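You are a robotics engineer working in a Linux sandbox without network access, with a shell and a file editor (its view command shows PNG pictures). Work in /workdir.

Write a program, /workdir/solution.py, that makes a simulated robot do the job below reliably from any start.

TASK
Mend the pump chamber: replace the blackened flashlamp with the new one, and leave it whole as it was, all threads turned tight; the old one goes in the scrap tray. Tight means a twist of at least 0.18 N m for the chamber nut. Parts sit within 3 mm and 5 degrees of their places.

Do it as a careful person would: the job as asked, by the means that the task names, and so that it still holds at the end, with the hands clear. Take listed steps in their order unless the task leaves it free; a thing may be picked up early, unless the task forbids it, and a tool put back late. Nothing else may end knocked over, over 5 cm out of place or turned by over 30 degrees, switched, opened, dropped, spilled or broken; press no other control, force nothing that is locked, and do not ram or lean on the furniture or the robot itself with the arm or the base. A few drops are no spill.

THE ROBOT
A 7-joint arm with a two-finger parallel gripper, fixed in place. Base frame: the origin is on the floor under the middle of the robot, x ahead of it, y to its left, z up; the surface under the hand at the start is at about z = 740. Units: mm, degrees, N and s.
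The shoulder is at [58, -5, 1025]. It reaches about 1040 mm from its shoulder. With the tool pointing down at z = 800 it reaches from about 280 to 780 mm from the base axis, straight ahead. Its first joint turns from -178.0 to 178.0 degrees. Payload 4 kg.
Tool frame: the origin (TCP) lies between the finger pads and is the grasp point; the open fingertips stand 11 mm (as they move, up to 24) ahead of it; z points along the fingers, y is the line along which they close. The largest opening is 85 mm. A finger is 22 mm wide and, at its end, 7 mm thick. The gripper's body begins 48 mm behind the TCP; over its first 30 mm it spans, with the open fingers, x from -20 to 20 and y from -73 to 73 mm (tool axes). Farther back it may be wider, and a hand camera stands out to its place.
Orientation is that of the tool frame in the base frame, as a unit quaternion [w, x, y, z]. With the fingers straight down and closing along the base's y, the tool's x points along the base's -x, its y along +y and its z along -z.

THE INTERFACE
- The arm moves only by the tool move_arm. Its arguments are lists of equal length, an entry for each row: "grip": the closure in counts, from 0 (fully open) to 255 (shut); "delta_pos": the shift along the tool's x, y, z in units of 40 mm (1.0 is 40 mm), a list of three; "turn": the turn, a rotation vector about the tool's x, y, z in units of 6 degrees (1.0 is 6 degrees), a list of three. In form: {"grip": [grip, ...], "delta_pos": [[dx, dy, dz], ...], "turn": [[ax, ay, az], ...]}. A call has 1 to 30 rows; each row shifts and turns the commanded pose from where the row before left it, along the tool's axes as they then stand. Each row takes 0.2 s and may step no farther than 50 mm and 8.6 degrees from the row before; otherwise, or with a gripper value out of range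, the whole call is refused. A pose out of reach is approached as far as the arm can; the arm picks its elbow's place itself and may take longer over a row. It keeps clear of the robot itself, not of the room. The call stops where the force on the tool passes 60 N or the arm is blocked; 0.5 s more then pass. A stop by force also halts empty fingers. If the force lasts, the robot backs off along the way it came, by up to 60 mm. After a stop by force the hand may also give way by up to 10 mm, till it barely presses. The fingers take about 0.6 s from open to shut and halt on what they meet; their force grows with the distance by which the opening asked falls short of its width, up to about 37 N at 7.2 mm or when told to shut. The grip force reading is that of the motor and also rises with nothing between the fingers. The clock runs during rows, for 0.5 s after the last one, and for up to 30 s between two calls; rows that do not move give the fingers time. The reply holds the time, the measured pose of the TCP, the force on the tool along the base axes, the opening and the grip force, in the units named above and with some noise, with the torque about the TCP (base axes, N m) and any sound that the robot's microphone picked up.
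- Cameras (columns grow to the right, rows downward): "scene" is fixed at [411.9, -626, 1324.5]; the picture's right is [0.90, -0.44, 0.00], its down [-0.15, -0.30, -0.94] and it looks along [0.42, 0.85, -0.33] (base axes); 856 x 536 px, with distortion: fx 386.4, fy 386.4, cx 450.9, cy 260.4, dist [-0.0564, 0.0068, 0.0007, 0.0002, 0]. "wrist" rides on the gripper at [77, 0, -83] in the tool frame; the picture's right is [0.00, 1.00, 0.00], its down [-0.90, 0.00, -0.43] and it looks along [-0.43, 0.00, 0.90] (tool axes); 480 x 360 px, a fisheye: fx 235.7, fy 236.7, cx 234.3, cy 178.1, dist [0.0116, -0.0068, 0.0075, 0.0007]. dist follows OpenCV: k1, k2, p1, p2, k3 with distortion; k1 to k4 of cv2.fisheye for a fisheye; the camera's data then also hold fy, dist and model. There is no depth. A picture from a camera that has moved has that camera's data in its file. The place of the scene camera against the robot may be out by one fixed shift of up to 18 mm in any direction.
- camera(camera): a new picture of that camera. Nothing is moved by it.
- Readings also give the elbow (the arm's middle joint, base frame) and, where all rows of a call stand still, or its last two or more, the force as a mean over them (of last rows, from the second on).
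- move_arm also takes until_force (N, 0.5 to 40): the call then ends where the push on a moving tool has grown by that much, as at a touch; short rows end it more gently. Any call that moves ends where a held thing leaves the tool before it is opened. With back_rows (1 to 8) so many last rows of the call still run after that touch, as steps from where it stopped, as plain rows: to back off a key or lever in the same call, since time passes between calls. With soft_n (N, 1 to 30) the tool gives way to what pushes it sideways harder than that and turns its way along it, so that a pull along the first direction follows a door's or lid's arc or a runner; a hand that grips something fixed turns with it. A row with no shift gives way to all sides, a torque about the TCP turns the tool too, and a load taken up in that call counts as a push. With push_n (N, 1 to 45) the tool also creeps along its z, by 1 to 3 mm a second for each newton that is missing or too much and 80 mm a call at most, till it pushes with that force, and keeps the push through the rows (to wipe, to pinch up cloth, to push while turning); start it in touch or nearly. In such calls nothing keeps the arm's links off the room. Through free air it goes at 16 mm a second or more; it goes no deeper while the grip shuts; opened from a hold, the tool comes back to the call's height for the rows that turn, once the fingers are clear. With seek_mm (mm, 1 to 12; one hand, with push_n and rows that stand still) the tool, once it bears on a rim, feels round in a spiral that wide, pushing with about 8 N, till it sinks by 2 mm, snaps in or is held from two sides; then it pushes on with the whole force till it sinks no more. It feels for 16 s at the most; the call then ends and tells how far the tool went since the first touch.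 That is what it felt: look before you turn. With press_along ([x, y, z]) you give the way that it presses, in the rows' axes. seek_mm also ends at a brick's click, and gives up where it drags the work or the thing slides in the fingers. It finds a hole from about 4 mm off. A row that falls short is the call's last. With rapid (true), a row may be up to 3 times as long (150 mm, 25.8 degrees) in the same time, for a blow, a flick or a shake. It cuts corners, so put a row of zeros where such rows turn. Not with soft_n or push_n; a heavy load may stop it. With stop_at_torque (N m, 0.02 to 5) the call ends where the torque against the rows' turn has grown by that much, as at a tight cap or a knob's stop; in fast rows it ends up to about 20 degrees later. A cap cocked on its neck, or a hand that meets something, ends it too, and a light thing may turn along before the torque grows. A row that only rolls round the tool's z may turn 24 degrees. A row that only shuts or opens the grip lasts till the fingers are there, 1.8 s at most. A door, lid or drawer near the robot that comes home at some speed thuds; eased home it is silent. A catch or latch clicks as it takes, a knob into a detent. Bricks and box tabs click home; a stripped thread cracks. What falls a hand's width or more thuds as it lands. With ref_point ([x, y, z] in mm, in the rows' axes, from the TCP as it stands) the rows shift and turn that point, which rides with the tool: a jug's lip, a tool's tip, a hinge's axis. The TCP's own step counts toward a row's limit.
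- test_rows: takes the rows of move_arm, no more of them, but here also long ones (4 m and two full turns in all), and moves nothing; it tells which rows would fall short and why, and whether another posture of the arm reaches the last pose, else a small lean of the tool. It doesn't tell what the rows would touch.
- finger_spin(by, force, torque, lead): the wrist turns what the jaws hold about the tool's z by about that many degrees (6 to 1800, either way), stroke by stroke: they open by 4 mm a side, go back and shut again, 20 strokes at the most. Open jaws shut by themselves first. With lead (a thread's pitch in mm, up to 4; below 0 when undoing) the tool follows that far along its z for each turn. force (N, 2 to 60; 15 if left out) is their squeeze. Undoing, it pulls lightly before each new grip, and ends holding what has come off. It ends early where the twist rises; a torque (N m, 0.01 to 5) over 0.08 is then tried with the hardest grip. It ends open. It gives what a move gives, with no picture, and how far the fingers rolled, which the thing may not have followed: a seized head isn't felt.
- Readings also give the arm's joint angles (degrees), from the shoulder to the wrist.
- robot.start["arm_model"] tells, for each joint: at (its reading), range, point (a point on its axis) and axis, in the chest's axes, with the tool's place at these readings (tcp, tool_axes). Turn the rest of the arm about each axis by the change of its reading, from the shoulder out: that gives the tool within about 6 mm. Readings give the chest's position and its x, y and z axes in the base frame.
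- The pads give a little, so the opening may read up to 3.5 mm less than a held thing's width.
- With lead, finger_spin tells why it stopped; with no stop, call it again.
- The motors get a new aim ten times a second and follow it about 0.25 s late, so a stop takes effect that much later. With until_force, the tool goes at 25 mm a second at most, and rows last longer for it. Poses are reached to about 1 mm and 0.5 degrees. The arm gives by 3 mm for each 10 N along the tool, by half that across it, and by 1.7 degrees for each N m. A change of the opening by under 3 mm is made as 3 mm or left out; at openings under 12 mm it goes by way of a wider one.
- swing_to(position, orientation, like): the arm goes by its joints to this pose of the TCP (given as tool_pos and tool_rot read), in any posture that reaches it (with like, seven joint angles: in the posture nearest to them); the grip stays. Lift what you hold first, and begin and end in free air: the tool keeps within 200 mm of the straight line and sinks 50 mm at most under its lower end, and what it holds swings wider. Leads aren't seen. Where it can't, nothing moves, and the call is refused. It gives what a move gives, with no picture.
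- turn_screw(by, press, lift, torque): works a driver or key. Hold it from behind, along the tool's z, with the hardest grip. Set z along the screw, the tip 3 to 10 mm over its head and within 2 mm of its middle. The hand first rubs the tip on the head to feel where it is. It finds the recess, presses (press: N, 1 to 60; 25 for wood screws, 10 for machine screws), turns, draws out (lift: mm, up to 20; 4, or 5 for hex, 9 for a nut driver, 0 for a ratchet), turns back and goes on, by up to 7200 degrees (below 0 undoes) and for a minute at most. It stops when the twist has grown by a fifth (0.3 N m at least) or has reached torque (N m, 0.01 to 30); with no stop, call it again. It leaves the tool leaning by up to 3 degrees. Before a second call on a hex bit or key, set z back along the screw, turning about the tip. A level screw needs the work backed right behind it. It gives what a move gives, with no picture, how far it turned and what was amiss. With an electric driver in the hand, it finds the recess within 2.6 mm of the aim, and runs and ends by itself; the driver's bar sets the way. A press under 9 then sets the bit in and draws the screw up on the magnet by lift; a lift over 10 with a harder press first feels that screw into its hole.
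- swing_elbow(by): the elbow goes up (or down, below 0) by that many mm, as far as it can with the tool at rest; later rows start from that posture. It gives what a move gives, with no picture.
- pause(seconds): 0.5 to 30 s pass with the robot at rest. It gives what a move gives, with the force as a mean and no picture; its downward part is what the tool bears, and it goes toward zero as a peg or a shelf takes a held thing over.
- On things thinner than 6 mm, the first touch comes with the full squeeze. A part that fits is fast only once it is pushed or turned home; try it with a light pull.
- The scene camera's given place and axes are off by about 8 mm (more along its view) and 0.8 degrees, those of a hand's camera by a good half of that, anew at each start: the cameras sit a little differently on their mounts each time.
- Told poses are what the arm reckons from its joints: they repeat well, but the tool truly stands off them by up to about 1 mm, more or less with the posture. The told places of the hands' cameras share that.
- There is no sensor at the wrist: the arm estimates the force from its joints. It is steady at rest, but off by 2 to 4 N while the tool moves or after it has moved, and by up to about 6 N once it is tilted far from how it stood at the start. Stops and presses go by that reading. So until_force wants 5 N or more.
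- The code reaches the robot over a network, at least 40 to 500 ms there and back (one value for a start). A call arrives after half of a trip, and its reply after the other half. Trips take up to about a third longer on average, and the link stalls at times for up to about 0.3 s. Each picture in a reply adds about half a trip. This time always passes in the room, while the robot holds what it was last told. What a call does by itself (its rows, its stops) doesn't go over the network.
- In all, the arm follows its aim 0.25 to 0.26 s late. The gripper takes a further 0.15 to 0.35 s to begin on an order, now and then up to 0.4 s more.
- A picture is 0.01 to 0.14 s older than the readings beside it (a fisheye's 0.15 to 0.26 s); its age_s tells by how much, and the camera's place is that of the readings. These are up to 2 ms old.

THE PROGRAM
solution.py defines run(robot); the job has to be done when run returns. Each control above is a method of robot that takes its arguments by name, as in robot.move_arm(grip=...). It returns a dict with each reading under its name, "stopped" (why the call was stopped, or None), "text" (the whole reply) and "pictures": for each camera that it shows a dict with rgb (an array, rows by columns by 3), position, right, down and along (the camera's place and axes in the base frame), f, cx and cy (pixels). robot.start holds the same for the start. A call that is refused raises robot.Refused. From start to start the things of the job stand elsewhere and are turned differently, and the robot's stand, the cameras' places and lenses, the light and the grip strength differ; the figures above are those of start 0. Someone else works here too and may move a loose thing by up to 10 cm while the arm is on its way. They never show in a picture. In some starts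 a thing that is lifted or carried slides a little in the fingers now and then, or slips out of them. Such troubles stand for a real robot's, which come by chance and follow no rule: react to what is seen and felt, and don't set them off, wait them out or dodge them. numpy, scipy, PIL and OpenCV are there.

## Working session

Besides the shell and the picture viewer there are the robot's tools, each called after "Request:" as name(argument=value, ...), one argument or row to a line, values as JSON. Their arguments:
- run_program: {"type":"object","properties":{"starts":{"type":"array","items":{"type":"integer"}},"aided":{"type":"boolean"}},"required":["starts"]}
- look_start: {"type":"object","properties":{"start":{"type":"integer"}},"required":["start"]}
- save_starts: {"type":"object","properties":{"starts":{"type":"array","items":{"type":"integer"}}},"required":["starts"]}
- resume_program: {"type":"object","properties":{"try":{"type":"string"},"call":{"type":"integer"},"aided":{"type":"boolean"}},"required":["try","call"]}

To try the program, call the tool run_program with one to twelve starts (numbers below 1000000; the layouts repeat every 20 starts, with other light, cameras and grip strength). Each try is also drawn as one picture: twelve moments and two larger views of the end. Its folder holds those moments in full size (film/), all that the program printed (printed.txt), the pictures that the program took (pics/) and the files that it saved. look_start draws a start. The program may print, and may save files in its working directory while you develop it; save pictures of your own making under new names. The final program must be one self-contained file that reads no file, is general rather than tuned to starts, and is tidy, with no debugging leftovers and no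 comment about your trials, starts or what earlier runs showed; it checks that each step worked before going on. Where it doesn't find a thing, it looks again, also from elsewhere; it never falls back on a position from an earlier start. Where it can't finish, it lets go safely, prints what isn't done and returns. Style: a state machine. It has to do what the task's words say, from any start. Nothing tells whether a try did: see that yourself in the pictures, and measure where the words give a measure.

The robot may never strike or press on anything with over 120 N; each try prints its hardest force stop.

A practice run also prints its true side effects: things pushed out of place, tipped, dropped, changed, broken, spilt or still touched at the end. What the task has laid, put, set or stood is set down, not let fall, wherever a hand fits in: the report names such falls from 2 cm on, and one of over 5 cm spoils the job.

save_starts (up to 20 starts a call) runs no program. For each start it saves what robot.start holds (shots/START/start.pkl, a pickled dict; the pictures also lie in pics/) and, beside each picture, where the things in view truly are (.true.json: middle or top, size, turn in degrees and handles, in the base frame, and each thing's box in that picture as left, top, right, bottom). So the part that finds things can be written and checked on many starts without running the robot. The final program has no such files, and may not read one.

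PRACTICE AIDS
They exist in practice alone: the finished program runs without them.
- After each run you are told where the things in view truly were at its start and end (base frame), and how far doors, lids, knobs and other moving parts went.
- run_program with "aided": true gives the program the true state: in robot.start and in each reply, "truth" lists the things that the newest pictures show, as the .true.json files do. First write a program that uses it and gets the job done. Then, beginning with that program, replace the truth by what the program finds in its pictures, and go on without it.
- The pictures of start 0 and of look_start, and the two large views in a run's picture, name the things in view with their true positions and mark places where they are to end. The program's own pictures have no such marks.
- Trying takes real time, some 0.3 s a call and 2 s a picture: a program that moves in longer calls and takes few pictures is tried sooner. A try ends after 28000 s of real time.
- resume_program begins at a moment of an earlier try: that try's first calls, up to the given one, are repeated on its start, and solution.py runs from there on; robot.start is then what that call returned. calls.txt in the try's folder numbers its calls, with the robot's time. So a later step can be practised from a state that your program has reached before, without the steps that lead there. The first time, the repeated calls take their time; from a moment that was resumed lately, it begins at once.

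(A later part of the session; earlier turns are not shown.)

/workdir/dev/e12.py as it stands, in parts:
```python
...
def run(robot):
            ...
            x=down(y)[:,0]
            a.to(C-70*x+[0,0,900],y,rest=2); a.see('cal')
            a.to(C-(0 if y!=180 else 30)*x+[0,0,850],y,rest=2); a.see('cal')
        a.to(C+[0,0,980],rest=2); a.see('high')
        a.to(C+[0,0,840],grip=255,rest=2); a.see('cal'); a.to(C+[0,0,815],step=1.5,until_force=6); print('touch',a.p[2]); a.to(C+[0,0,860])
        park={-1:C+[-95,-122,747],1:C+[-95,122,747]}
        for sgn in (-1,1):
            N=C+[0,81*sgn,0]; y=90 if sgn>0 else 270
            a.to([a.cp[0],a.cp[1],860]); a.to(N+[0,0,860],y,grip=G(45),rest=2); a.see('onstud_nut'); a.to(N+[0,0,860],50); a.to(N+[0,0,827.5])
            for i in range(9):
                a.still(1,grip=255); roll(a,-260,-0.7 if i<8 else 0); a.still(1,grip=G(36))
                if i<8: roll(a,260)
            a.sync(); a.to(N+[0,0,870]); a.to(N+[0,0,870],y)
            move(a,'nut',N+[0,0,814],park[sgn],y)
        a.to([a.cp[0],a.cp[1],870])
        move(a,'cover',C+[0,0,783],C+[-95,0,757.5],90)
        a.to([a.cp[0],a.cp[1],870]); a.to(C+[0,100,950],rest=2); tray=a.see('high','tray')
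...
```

View /workdir/v/a.png

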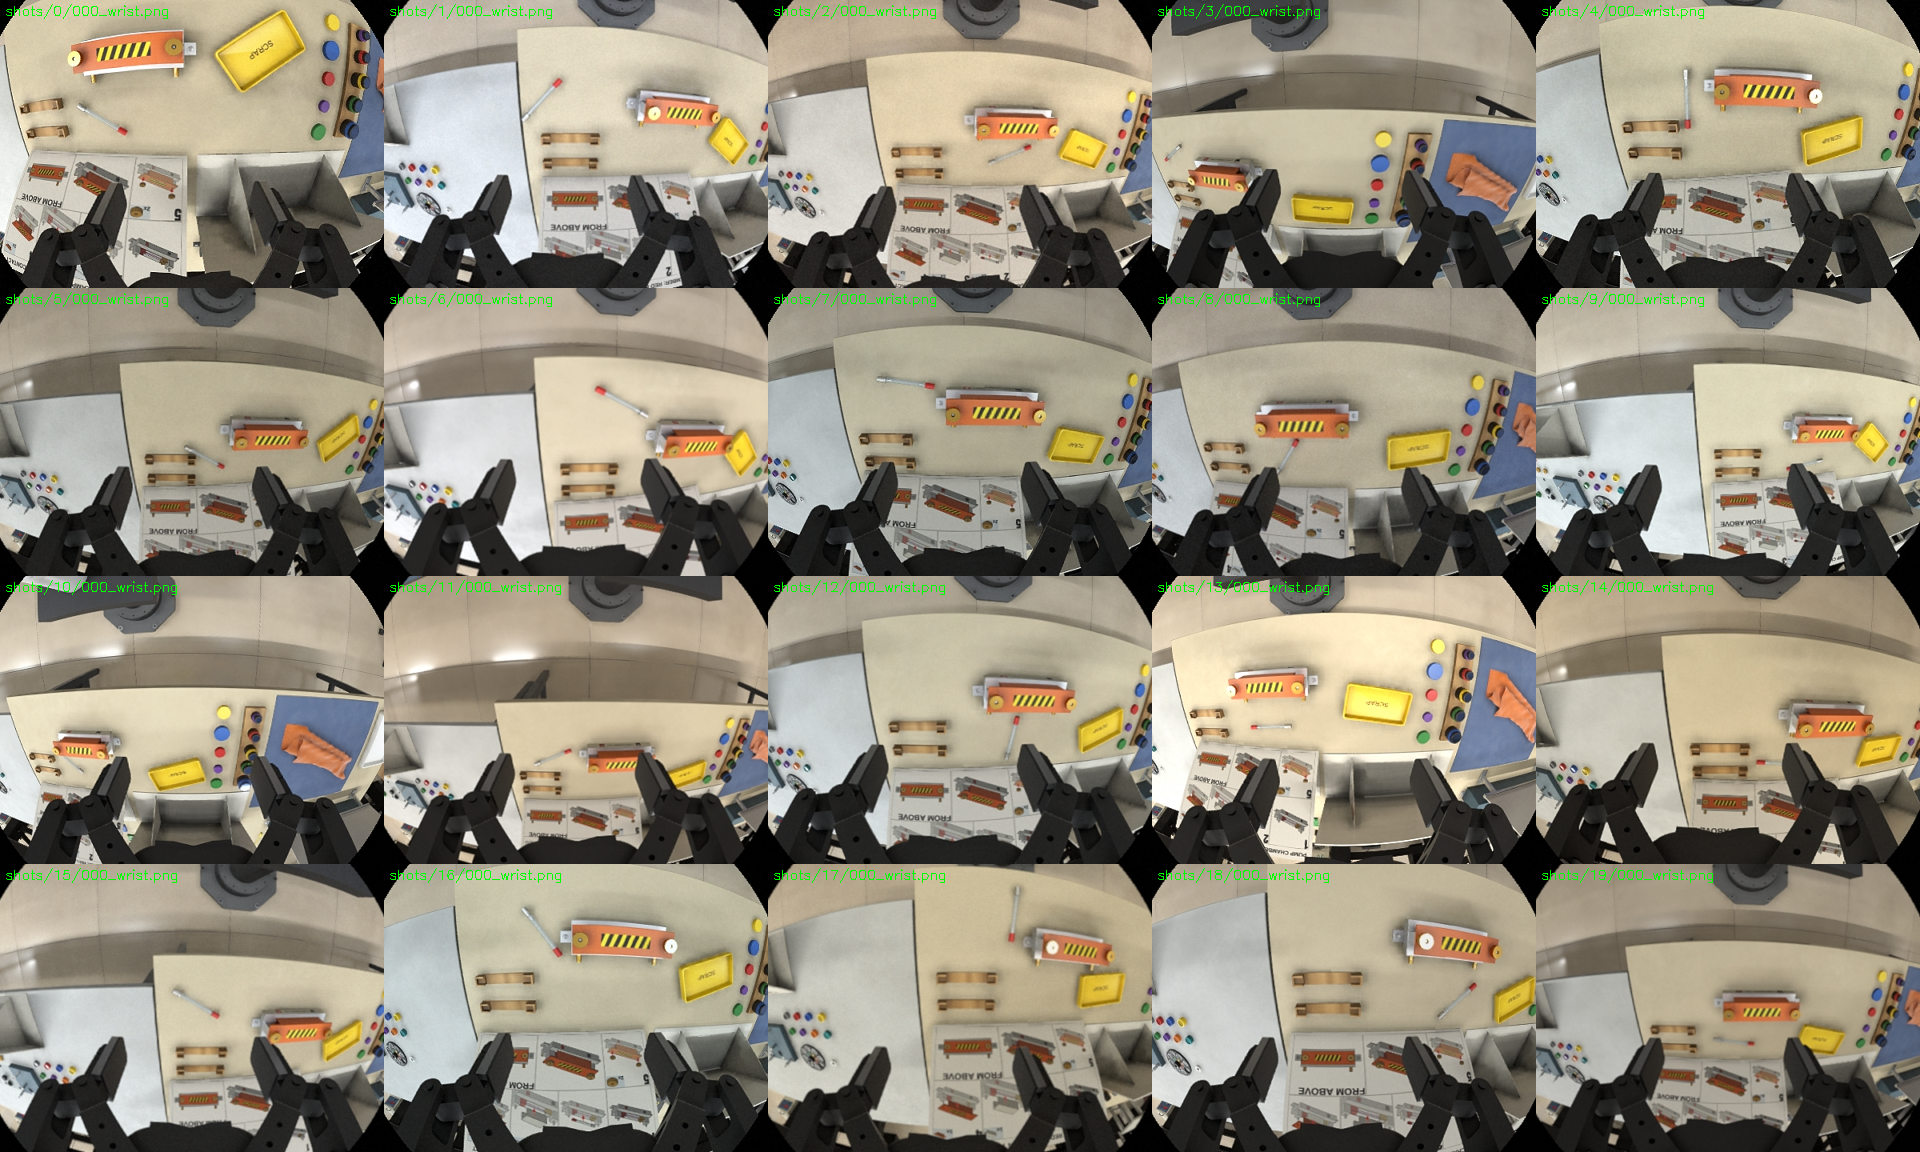

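```bash
cd /workdir && cat > dev/v1.py <<'E'
import math
import cv2
import numpy as np
from scipy.ndimage import gaussian_filter1d
from scipy.optimize import least_squares
from scipy.spatial.transform import Rotation


def frame(position=(0, 0, 0), yaw=0.0, pitch=0.0, roll=0.0):
    """A pose as a 4 x 4 matrix."""
    pose = np.eye(4)
    pose[:3, :3] = Rotation.from_euler("ZYX", [yaw, pitch, roll], degrees=True).as_matrix()
    pose[:3, 3] = position
    return pose


def apply(pose, points):
    return np.asarray(points, float) @ pose[:3, :3].T + pose[:3, 3]


def yaw_of(pose):
    return math.degrees(math.atan2(pose[1, 0], pose[0, 0]))

inv = np.linalg.inv

class View:
    """A picture of the hand camera, with the pose and the opening of the hand."""

    def __init__(self, picture, tool, gap, mount):
        self.rgb = picture["rgb"].astype(np.float32)
        self.focal = np.array([picture["f"], picture["fy"]])
        self.centre = np.array([picture["cx"], picture["cy"]])
        self.dist = np.asarray(picture["dist"], float)
        self.told = np.eye(4)
        self.told[:3] = np.column_stack([picture[k] for k in ("right", "down", "along", "position")])
        self.tool, self.gap = tool, gap
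        self.remount(mount)

    def remount(self, mount):
        self.camera = self.told @ mount
        self.eye = self.camera[:3, 3]

    def project(self, points):
        local = (points - self.eye) @ self.camera[:3, :3]
        off_axis = np.maximum(np.hypot(local[..., 0], local[..., 1]), 1e-9)
        angle = np.arctan2(off_axis, local[..., 2])
        radius = angle * np.polyval([*self.dist[::-1], 1.0], angle ** 2)
        return local[..., :2] * (radius / off_axis)[..., None] * self.focal + self.centre

    def shows(self, points, margin=4):
        """Which points are inside the picture and not behind the gripper."""
        pixels = self.project(points)
        size = np.array(self.rgb.shape[1::-1])
        inside = ((pixels > margin) & (pixels < size - 1 - margin)).all(-1)
        inside &= np.linalg.norm((pixels - self.centre) / self.focal, axis=-1) < 1.02
        local, eye = apply(inv(self.tool), points), apply(inv(self.tool), self.eye)
        ray = (local - eye) / np.maximum(eye[0] - local[..., :1], 1e-6)
        front, back = eye + ray * (eye[0] - 12), eye + ray * (eye[0] - np.maximum(local[..., :1], -12))
        tip = fingertip(self.gap)
        beside = np.maximum(abs(front[..., 1]), abs(back[..., 1])) > self.gap / 2 - 1.5
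        finger = (front[..., 2] < tip + 4) & (abs(front[..., 1]) < self.gap / 2 + 16)
        hidden = beside & (finger | (front[..., 2] < -12)) | (front[..., 2] < -40)
        return inside & ~(hidden & (local[..., 0] < 12))

    def sample(self, pixels):
        pixels = pixels.astype(np.float32)
        return cv2.remap(self.rgb, pixels[..., 0], pixels[..., 1], cv2.INTER_LINEAR, borderMode=cv2.BORDER_REPLICATE)


def fingertip(gap):
    """How far the fingertips stand ahead of the TCP."""
    return float(np.interp(gap, [26, 34, 50, 70, 85], [24, 23.3, 21, 16.5, 11]))
E
cat > dev/data.py <<'E'
import pickle,glob,numpy as np
from scipy.spatial.transform import Rotation
STARTS=[1,2,3,4,5,6,7,8,9,10,11,13]
def load(f,View,mount=np.eye(4)):
    p=pickle.load(open(f,'rb')); T=np.eye(4); q=list(p['tool_rot']); T[:3,:3]=Rotation.from_quat(q[1:]+q[:1]).as_matrix(); T[:3,3]=p['tool_pos']
    v=View(p,T,p['gap'],mount); t=p.get('truth') or []; v.truth=t['things'] if isinstance(t,dict) else t; v.file=f; return v
def files(s,tag): return sorted(glob.glob(f'/workdir/runs/019_start{s}/*_{tag}.pkl'))
def truth(v,key): return [t for t in v.truth if key in t['name'] and 'centre' in t]
E
cat > dev/t1.py <<'E'
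import sys; sys.path.insert(0,'dev')
from v1 import *; from data import *
ims=[]
for f in ['003_cal','009_cal','013_at_nut','014_shut_nut','033_shut_cover','044_shut_refl','063_shut_new','031_hover_cover']:
    v=load(f'runs/019_start1/{f}.pkl',View)
    u,w=np.meshgrid(np.arange(480),np.arange(360)); d=np.stack([u,w],-1); d=(d-v.centre)/v.focal; r=np.linalg.norm(d,axis=-1,keepdims=True)+1e-9
    ray=np.concatenate([d/r*np.sin(r),np.cos(r)],-1)
    m=v.shows(apply(v.camera,ray*300)); im=v.rgb.copy(); im[~m,2]=200; ims.append(im[...,::-1])
cv2.imwrite('v/a.png',np.vstack([np.hstack(ims[:4]),np.hstack(ims[4:])]))
ims=[]
for f in ['002_cal','005_cal','032_at_cover']:
    v=load(f'runs/019_start1/{f}.pkl',View); C=np.array(truth(v,'cover')[0]['centre'])
    a,b=np.meshgrid(np.arange(-110,110,.125),np.arange(-32,32,.125))
    P=np.stack([C[0]+b,C[1]+a,a*0+801],-1); ims.append(v.sample(v.project(P))[...,::-1])
cv2.imwrite('v/b.png',np.vstack(ims))
E
python3 dev/t1.py
```

```text
[ WARN:0@0.623] global loadsave.cpp:1063 imwrite_ Unsupported depth image for selected encoder is fallbacked to CV_8U.
```

View /workdir/v/a.png

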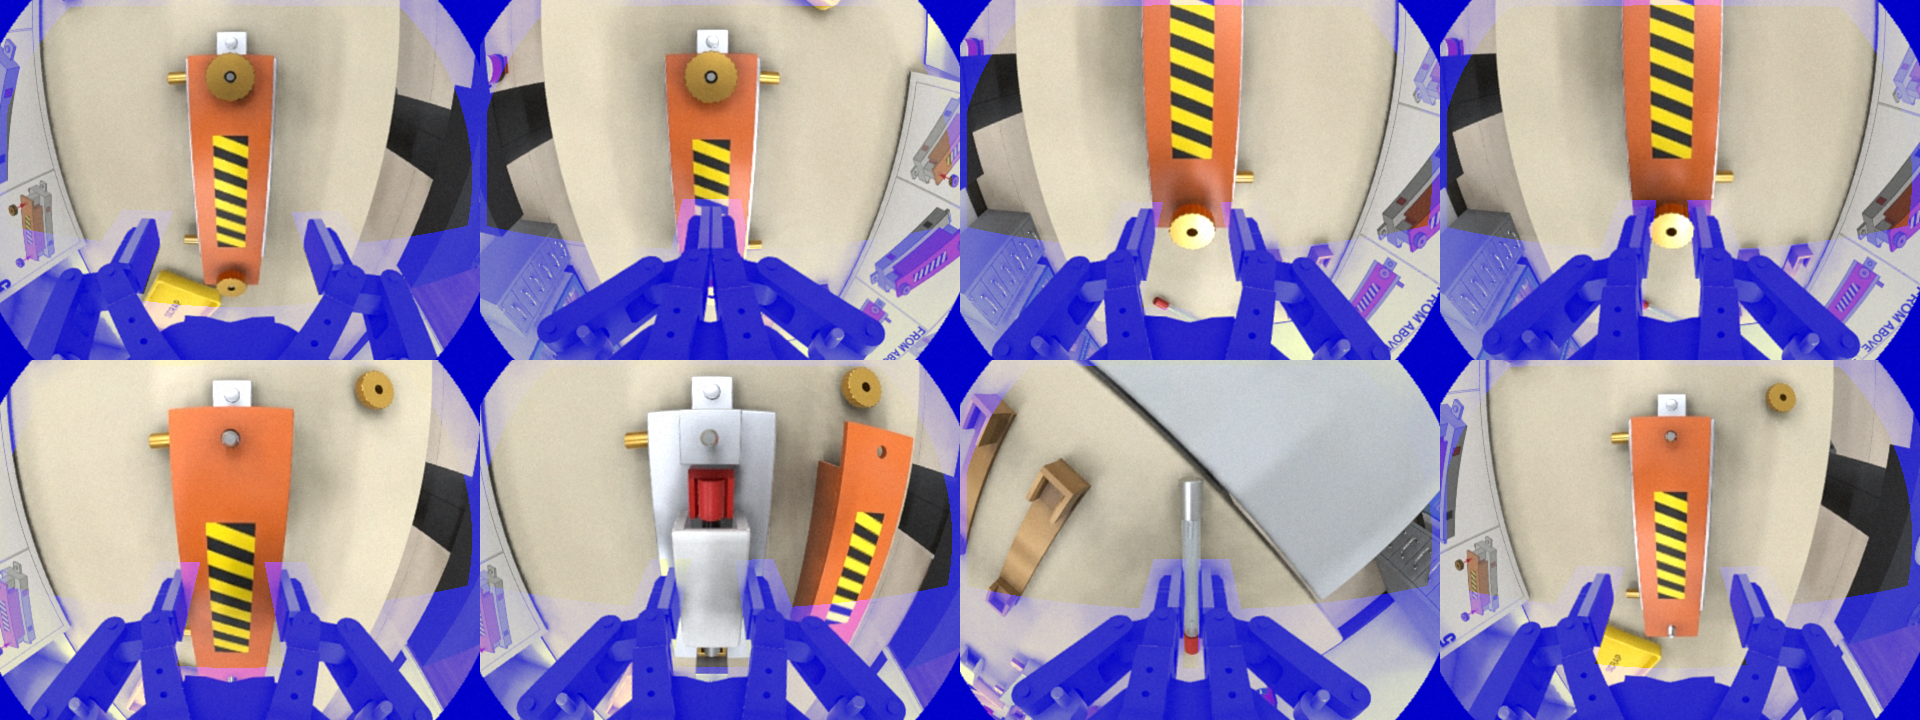

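View /workdir/v/b.png

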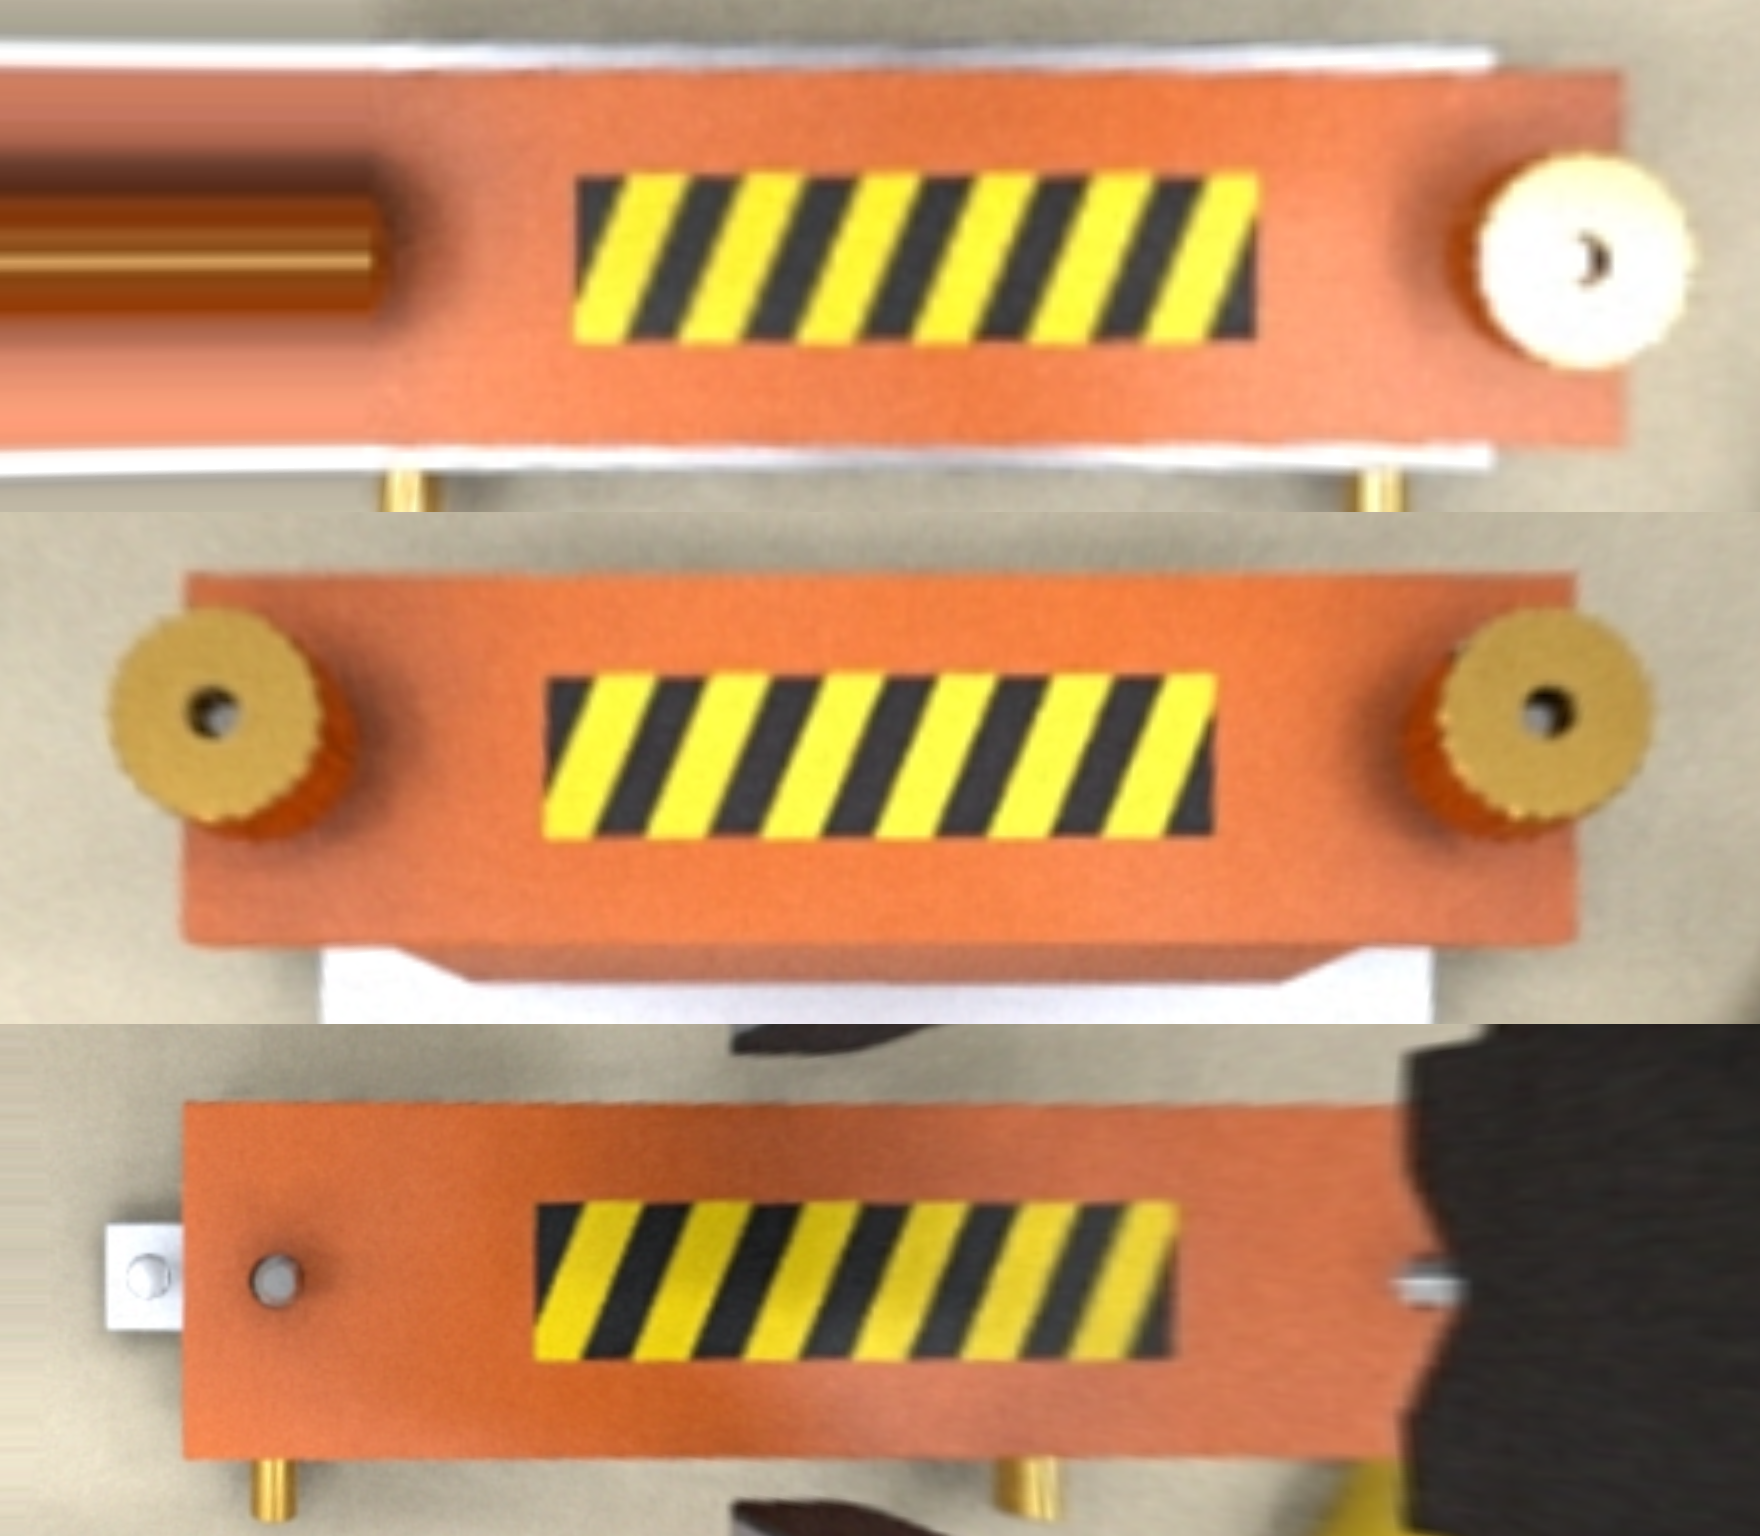

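```bash
cd /workdir && cat > dev/v2.py <<'E'
from v1 import *
RED, BLUE, ANY = np.array([1.0, -1.0, 0.0]), np.array([-1.0, 0.0, 1.0]), np.zeros(3)


def edge(points, tangents, inward, contrast):
    """Edge samples as rows: place, direction, the inner side, and the colour mix that is higher there."""
    return np.hstack(np.broadcast_arrays(points, tangents, inward, contrast))


def line(start, end, inward, contrast=ANY, step=2.5):
    start, end = np.array(start, float), np.array(end, float)
    length = np.linalg.norm(end - start)
    tangent = (end - start) / length
    places = np.linspace(1.5, length - 1.5, max(2, int(length / step)))
    return edge(start + places[:, None] * tangent, tangent, np.array(inward, float), contrast)


def rectangle(length, width, height, contrast=ANY):
    """The four sides, each with its outward normal."""
    x, y = length / 2, width / 2
    sides = [line((s * x, -y, height), (s * x, y, height), (-s, 0, 0), contrast, 1.2) for s in (1, -1)]
    return sides + [line((-x, s * y, height), (x, s * y, height), (0, -s, 0), contrast, 3.0) for s in (1, -1)]


def far_sides(sides, eye):
    return [side for side in sides if (eye - side[0, :3]) @ side[0, 6:9] > 0]

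def cover_edges(eye):
    return np.vstack(rectangle(90,22,0,-RED)+far_sides(rectangle(188,50,0,RED),eye))

def match_edges(view, pose, outline, reach):
    """Search across each visible edge sample for the step in the picture."""
    samples = outline(apply(inv(pose), view.eye))
    samples = samples[view.shows(apply(pose, samples[:, :3]))]
    if len(samples) == 0:
        return None
    points, tangents, inward, contrast = np.hsplit(samples, 4)
    pixels = view.project(apply(pose, points))
    along = view.project(apply(pose, points + 0.1 * tangents)) - pixels
    along /= np.linalg.norm(along, axis=1, keepdims=True) + 1e-12
    normal = along[:, ::-1] * [1, -1]
    side = ((view.project(apply(pose, points + 0.1 * inward)) - pixels) * normal).sum(1, keepdims=True)
    normal *= np.where(side < 0, -1, 1)
    shifts = np.arange(-reach - 3, reach + 3.1, 0.5)
    across = pixels[:, None] + shifts[:, None] * normal[:, None]
    profile = sum(view.sample(across + k * along[:, None]) for k in (-1, 0, 1)) / 3
    slope = 2 * gaussian_filter1d(profile, 1.6, axis=1, order=1)
    strength = np.where(contrast.any(1)[:, None], np.einsum("nsc,nc->ns", slope, contrast), np.linalg.norm(slope, axis=2))
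    left, middle, right = strength[:, :-2], strength[:, 1:-1], strength[:, 2:]
    shifts = shifts[1:-1]
    peaks = (middle > left) & (middle >= right) & (abs(shifts) <= reach) & (middle > 2.5)
    best = np.argmax(peaks * np.sqrt(abs(middle)) * np.exp(-0.7 * (shifts / reach) ** 2), axis=1)
    rows = np.arange(len(best))
    left, middle, right, found = (a[rows, best] for a in (left, middle, right, peaks))
    shift = shifts[best] + 0.25 * (right - left) / np.maximum(2 * middle - left - right, 1e-6)
    targets = pixels + shift[:, None] * normal
    return points[found], targets[found], normal[found], len(samples)


def misfit(view, pose, matches):
    points, targets, normal, _ = matches
    return ((view.project(apply(pose, points)) - targets) * normal).sum(1)


def fit_pose(views, outline, pose, freedom, reaches=(8, 4, 2.5, 2.5)):
    """Refine a pose; freedom is the doubt in its own x, y, z (mm) and yaw, pitch, roll (degrees)."""
    freedom = np.array(freedom, float)
    free = np.flatnonzero(freedom)

    def moved(values):
        step = np.zeros(6)
        step[free] = values
        return pose @ frame(step[:3], *step[3:])

    def errors(values):
        return np.concatenate([misfit(view, moved(values), found) for view, found in matches] + [values / freedom[free]])

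    values = np.zeros(len(free))
    for reach in reaches:
        matches = [(view, match_edges(view, moved(values), outline, reach)) for view in views]
        matches = [(view, found) for view, found in matches if found]
        values = least_squares(errors, values, loss="cauchy", f_scale=reach / 5, max_nfev=15).x
    sought = sum(found[3] for _, found in matches)
    return moved(values), np.sum(abs(errors(values)[:-len(free)]) < 1.0) / max(sought, 20)
E
cat > dev/t2.py <<'E'
import sys; sys.path.insert(0,'dev')
from v2 import *; from data import *
np.set_printoptions(precision=2,suppress=True,linewidth=200)
for s in STARTS:
    V=[load(f,View) for f in files(s,'cal')]; C=np.array(truth(V[0],'cover')[0]['centre']); C[2]=801
    M=[]; q=[]
    for v in V:
        P,sc=fit_pose([v],cover_edges,frame(C,90),[20,20,20,3,1,1],(20,12,6,4,3)); q.append(sc); M.append(match_edges(v,P,cover_edges,4))
    f0=V[0].focal.copy(); c0=V[0].centre.copy()
    def res(x,intr):
        out=[]; P=frame(C+[x[6],x[7],0],90+x[8])
        for v,m in zip(V,M):
            v.remount(frame(x[:3],*x[3:6])); v.focal=f0*(1+x[12]/100*intr)
            p=m[0].copy(); lab=(abs(p[:,1])<12)&(abs(p[:,0])<46); p[lab,0]*=1+x[9]/90; p[lab,1]*=1+x[10]/22; p[~lab,1]*=1+x[11]/50
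            out.append(misfit(v,P,(p,)+m[1:]))
        return np.concatenate(out+[x*1e-3])
    for intr in (0,1):
        r=least_squares(res,np.zeros(13),loss='soft_l1',f_scale=.4,args=(intr,))
        print(s,r.x,'rms',np.round(np.sqrt(np.mean(np.minimum(r.fun**2,4))),2), np.array(q) if not intr else '')
E
time python3 dev/t2.py
```

```text
1 [  0.32  -2.34 -11.5    0.04  -0.08  -0.7    0.22   0.02  -0.07  -0.33  -0.15  -0.42   0.  ] rms 0.41 [0.9  0.92 0.87 0.81 0.91 0.91 0.96]
1 [  0.32  -2.34 -11.55   0.04  -0.08  -0.7    0.22   0.02  -0.07  -0.33  -0.15  -0.42   0.02] rms 0.41 
2 [-3.51 -6.02 -0.77  0.42  0.32  0.02 -0.2  -0.16 -0.04 -0.03 -0.11 -0.36  0.  ] rms 0.45 [0.91 0.91 0.87 0.81 0.92 0.9  0.95]
2 [-3.54 -6.2   0.61  0.41  0.34 -0.03 -0.19 -0.19 -0.03 -0.02 -0.12 -0.39 -0.8 ] rms 0.44 
3 [-1.84  3.07 -5.05 -0.21 -0.47 -0.28 -0.04  0.04 -0.33 -0.14 -0.06 -0.38  0.  ] rms 0.44 [0.91 0.9  0.86 0.82 0.91 0.9  0.94]
3 [-1.84  2.89 -4.24 -0.21 -0.47 -0.34 -0.03  0.04 -0.33 -0.13 -0.07 -0.4  -0.46] rms 0.44 
4 [-1.9   0.29 -4.18 -0.15 -0.18 -0.73  0.64  0.46 -0.14 -0.07 -0.05 -0.36  0.  ] rms 0.44 [0.91 0.9  0.87 0.81 0.91 0.91 0.95]
4 [-1.93  0.08 -2.96 -0.15 -0.17 -0.79  0.66  0.44 -0.13 -0.07 -0.06 -0.39 -0.69] rms 0.44 
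5 [-5.51 -3.01 -5.14 -0.3   0.08 -0.26  0.47 -0.27 -0.12 -0.12 -0.08 -0.35  0.  ] rms 0.41 [0.91 0.9  0.86 0.82 0.91 0.9  0.95]
5 [-5.53 -2.95 -5.56 -0.3   0.09 -0.24  0.47 -0.26 -0.12 -0.13 -0.07 -0.34  0.24] rms 0.41 
6 [-6.11  2.86 -0.32  0.16 -0.13 -0.29  0.08  0.18 -0.05 -0.4  -0.17 -0.37  0.  ] rms 0.47 [0.9  0.89 0.85 0.81 0.91 0.89 0.92]
6 [-6.11  2.86 -0.35  0.16 -0.13 -0.28  0.08  0.18 -0.05 -0.4  -0.17 -0.37  0.02] rms 0.47 
7 [-5.3   1.42 -2.39 -0.19  0.45 -0.21  0.29 -0.08 -0.21 -0.12 -0.05 -0.3   0.  ] rms 0.46 [0.91 0.89 0.86 0.82 0.9  0.88 0.94]
7 [-5.25  1.13 -0.95 -0.19  0.44 -0.29  0.31 -0.1  -0.21 -0.09 -0.07 -0.35 -0.82] rms 0.45 
8 [-1.72 -2.35 -3.42  0.16 -0.21 -0.02 -0.3  -0.23 -0.16 -0.14 -0.06 -0.42  0.  ] rms 0.43 [0.91 0.91 0.87 0.81 0.92 0.89 0.94]
8 [-1.71 -2.37 -3.32  0.16 -0.21 -0.02 -0.3  -0.23 -0.16 -0.13 -0.06 -0.42 -0.06] rms 0.43 
9 [-1.06  0.29  0.14  0.6  -0.2  -0.01 -0.02  0.29 -0.12 -0.09 -0.09 -0.4   0.  ] rms 0.49 [0.91 0.89 0.85 0.82 0.91 0.9  0.93]
9 [-1.05  0.22  0.68  0.6  -0.2  -0.03 -0.01  0.28 -0.13 -0.1  -0.09 -0.42 -0.31] rms 0.49 
10 [-3.82 -3.25 -5.07  0.02  0.1   0.23  0.11  0.62 -0.03 -0.33 -0.13 -0.48  0.  ] rms 0.46 [0.91 0.9  0.87 0.82 0.91 0.9  0.95]
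10 [-3.82 -3.33 -4.55  0.02  0.1   0.21  0.11  0.62 -0.03 -0.33 -0.14 -0.49 -0.29] rms 0.46 
11 [-3.19 -0.77 -5.12  0.54 -0.28  0.25  0.03  0.42 -0.26 -0.16 -0.07 -0.38  0.  ] rms 0.42 [0.91 0.9  0.87 0.82 0.91 0.91 0.94]
11 [-3.22 -0.93 -4.28  0.53 -0.28  0.21  0.04  0.4  -0.25 -0.15 -0.08 -0.4  -0.48] rms 0.42 
13 [-5.28 -1.98  6.34 -0.1  -0.05  0.41 -0.23  0.08  0.14 -0.21 -0.09 -0.34  0.  ] rms 0.49 [0.9  0.9  0.85 0.81 0.9  0.89 0.92]
13 [-5.27 -2.03  6.66 -0.1  -0.05  0.4  -0.22  0.09  0.14 -0.21 -0.1  -0.35 -0.19] rms 0.49 
real	0m4.701s
user	0m7.800s
sys	0m0.097s
```

```bash
cd /workdir && cat > dev/t3.py <<'E'
import sys; sys.path.insert(0,'dev')
from v2 import *; from data import *
np.set_printoptions(precision=2,suppress=True,linewidth=200)
def cover_edges(eye):
    return np.vstack(rectangle(89.85,21.9,0,-RED)+far_sides(rectangle(187.6,49.6,0,RED),eye))
out={}
for s in STARTS:
    V=[load(f,View) for f in files(s,'cal')]; C=np.array(truth(V[0],'cover')[0]['centre']); C[2]=801
    M=[]
    for v in V:
        P,sc=fit_pose([v],cover_edges,frame(C,90),[20,20,20,3,1,1],(20,12,6,4,3)); M.append(match_edges(v,P,cover_edges,2))
    def res(x):
        out=[]; P=frame(C+[x[6],x[7],0],90+x[8])
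        for v,m in zip(V,M):
            v.remount(frame(x[:3],*x[3:6])); out.append(misfit(v,P,m))
        return np.concatenate(out+[x*1e-3])
    x=least_squares(res,np.zeros(9),loss='cauchy',f_scale=.5).x
    out[s]=(frame(x[:3],*x[3:6]),frame(C+[x[6],x[7],0],90+x[8])); print(s,x)
    L=[]
    for f in files(s,'cal')+files(s,'onstud_nut')+[files(s,t+'_cover')[0] for t in('find','hover','at')]:
        v=load(f,View,out[s][0]); P,sc=fit_pose([v],cover_edges,out[s][1],[5,5,0,3,0,0]); D=inv(out[s][1])@P; L.append([D[0,3],D[1,3],yaw_of(D)])
    if s<5: print(np.array(L).T)
pickle.dump(out,open('dev/cal.pkl','wb'))
s=1; ims=[]
for f,z in [('055_up_black',764),('052_hover_black',764),('053_at_black',797),('053_at_black',786),('068_left_new',786)]:
    v=load(f'runs/019_start{s}/{f}.pkl',View,out[s][0])
    a,b=np.meshgrid(np.arange(-130,130,1/7),np.arange(-36,36,1/7))
    im=v.sample(v.project(apply(out[s][1],np.stack([a,b,a*0+z-801],-1))))[...,::-1].astype(np.uint8).copy()
    for k in range(-130,130,10): cv2.line(im,((k+130)*7,0),((k+130)*7,20),(0,255,0)); cv2.putText(im,str(k),((k+130)*7,32),0,.4,(0,160,0)); cv2.line(im,((k+130)*7,248),((k+130)*7,256),(0,255,0))
    for k in range(-30,31,10):
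        for x in range(0,1820,210): cv2.line(im,(x,(k+36)*7),(x+8,(k+36)*7),(0,255,0))
    ims.append(im)
cv2.imwrite('v/b.png',np.vstack(ims[1:]))
E
python3 dev/t3.py
```

```text
1 [  0.41  -2.14 -11.33   0.05  -0.11  -0.63   0.22   0.    -0.1 ]
[[ 0.38  0.02 -0.06 -0.11  0.07  0.09 -0.12  0.09 -0.08  0.34  0.11 -0.2 ]
 [-0.06  0.04 -0.09  0.03 -0.03  0.01  0.16  0.08  0.31 -0.05 -0.14  0.01]
 [-0.02 -0.01  0.05  0.09 -0.09 -0.03 -0.09 -0.01 -0.02 -0.01 -0.04 -0.04]]
2 [-3.39 -5.86 -0.57  0.42  0.28  0.09 -0.2  -0.11 -0.06]
[[ 0.1  -0.43  0.06 -0.06  0.32  0.12 -0.03  0.23 -0.08  0.12  0.03  0.04]
 [ 0.06 -0.12  0.09  0.14  0.05 -0.09 -0.   -0.24 -0.07 -0.12 -0.14 -0.23]
 [-0.03 -0.01  0.05  0.03 -0.   -0.01 -0.   -0.    0.01 -0.02 -0.03  0.02]]
3 [-1.79  3.22 -4.83 -0.21 -0.48 -0.21 -0.04  0.02 -0.34]
[[-0.04  0.11 -0.14  0.02 -0.14 -0.04  0.12 -0.1   0.01  0.17  0.04  0.15]
 [ 0.04 -0.01  0.04 -0.04  0.    0.   -0.04 -0.48  0.4  -0.19 -0.49 -0.07]
 [-0.03 -0.03  0.08  0.07 -0.04 -0.02 -0.02 -0.03 -0.02 -0.02 -0.03 -0.01]]
4 [-1.85  0.46 -3.91 -0.14 -0.2  -0.65  0.64  0.46 -0.15]
[[-0.37  0.05 -0.04  0.02 -0.29  0.17  0.04 -0.35  0.24  0.23  0.2   0.15]
 [ 0.04 -0.06  0.11 -0.06  0.05 -0.05 -0.03 -0.3   0.48 -0.29  0.14  0.04]
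 [-0.01 -0.01 -0.01  0.06 -0.    0.01  0.02 -0.02 -0.05  0.   -0.02 -0.02]]
5 [-5.48 -2.76 -4.88 -0.3   0.07 -0.16  0.47 -0.28 -0.13]
6 [-6.04  2.95 -0.21  0.16 -0.15 -0.24  0.09  0.18 -0.07]
7 [-5.32  1.53 -2.13 -0.19  0.46 -0.15  0.29 -0.1  -0.2 ]
8 [-1.61 -2.12 -3.23  0.17 -0.25  0.07 -0.3  -0.23 -0.18]
9 [-1.03  0.4   0.29  0.6  -0.21  0.04 -0.01  0.27 -0.13]
10 [-3.78 -2.94 -4.96  0.03  0.08  0.34  0.11  0.63 -0.04]
11 [-3.21 -0.57 -4.91  0.53 -0.28  0.33  0.03  0.42 -0.26]
13 [-5.33 -1.86  6.58 -0.11 -0.03  0.47 -0.23  0.09  0.15]
```

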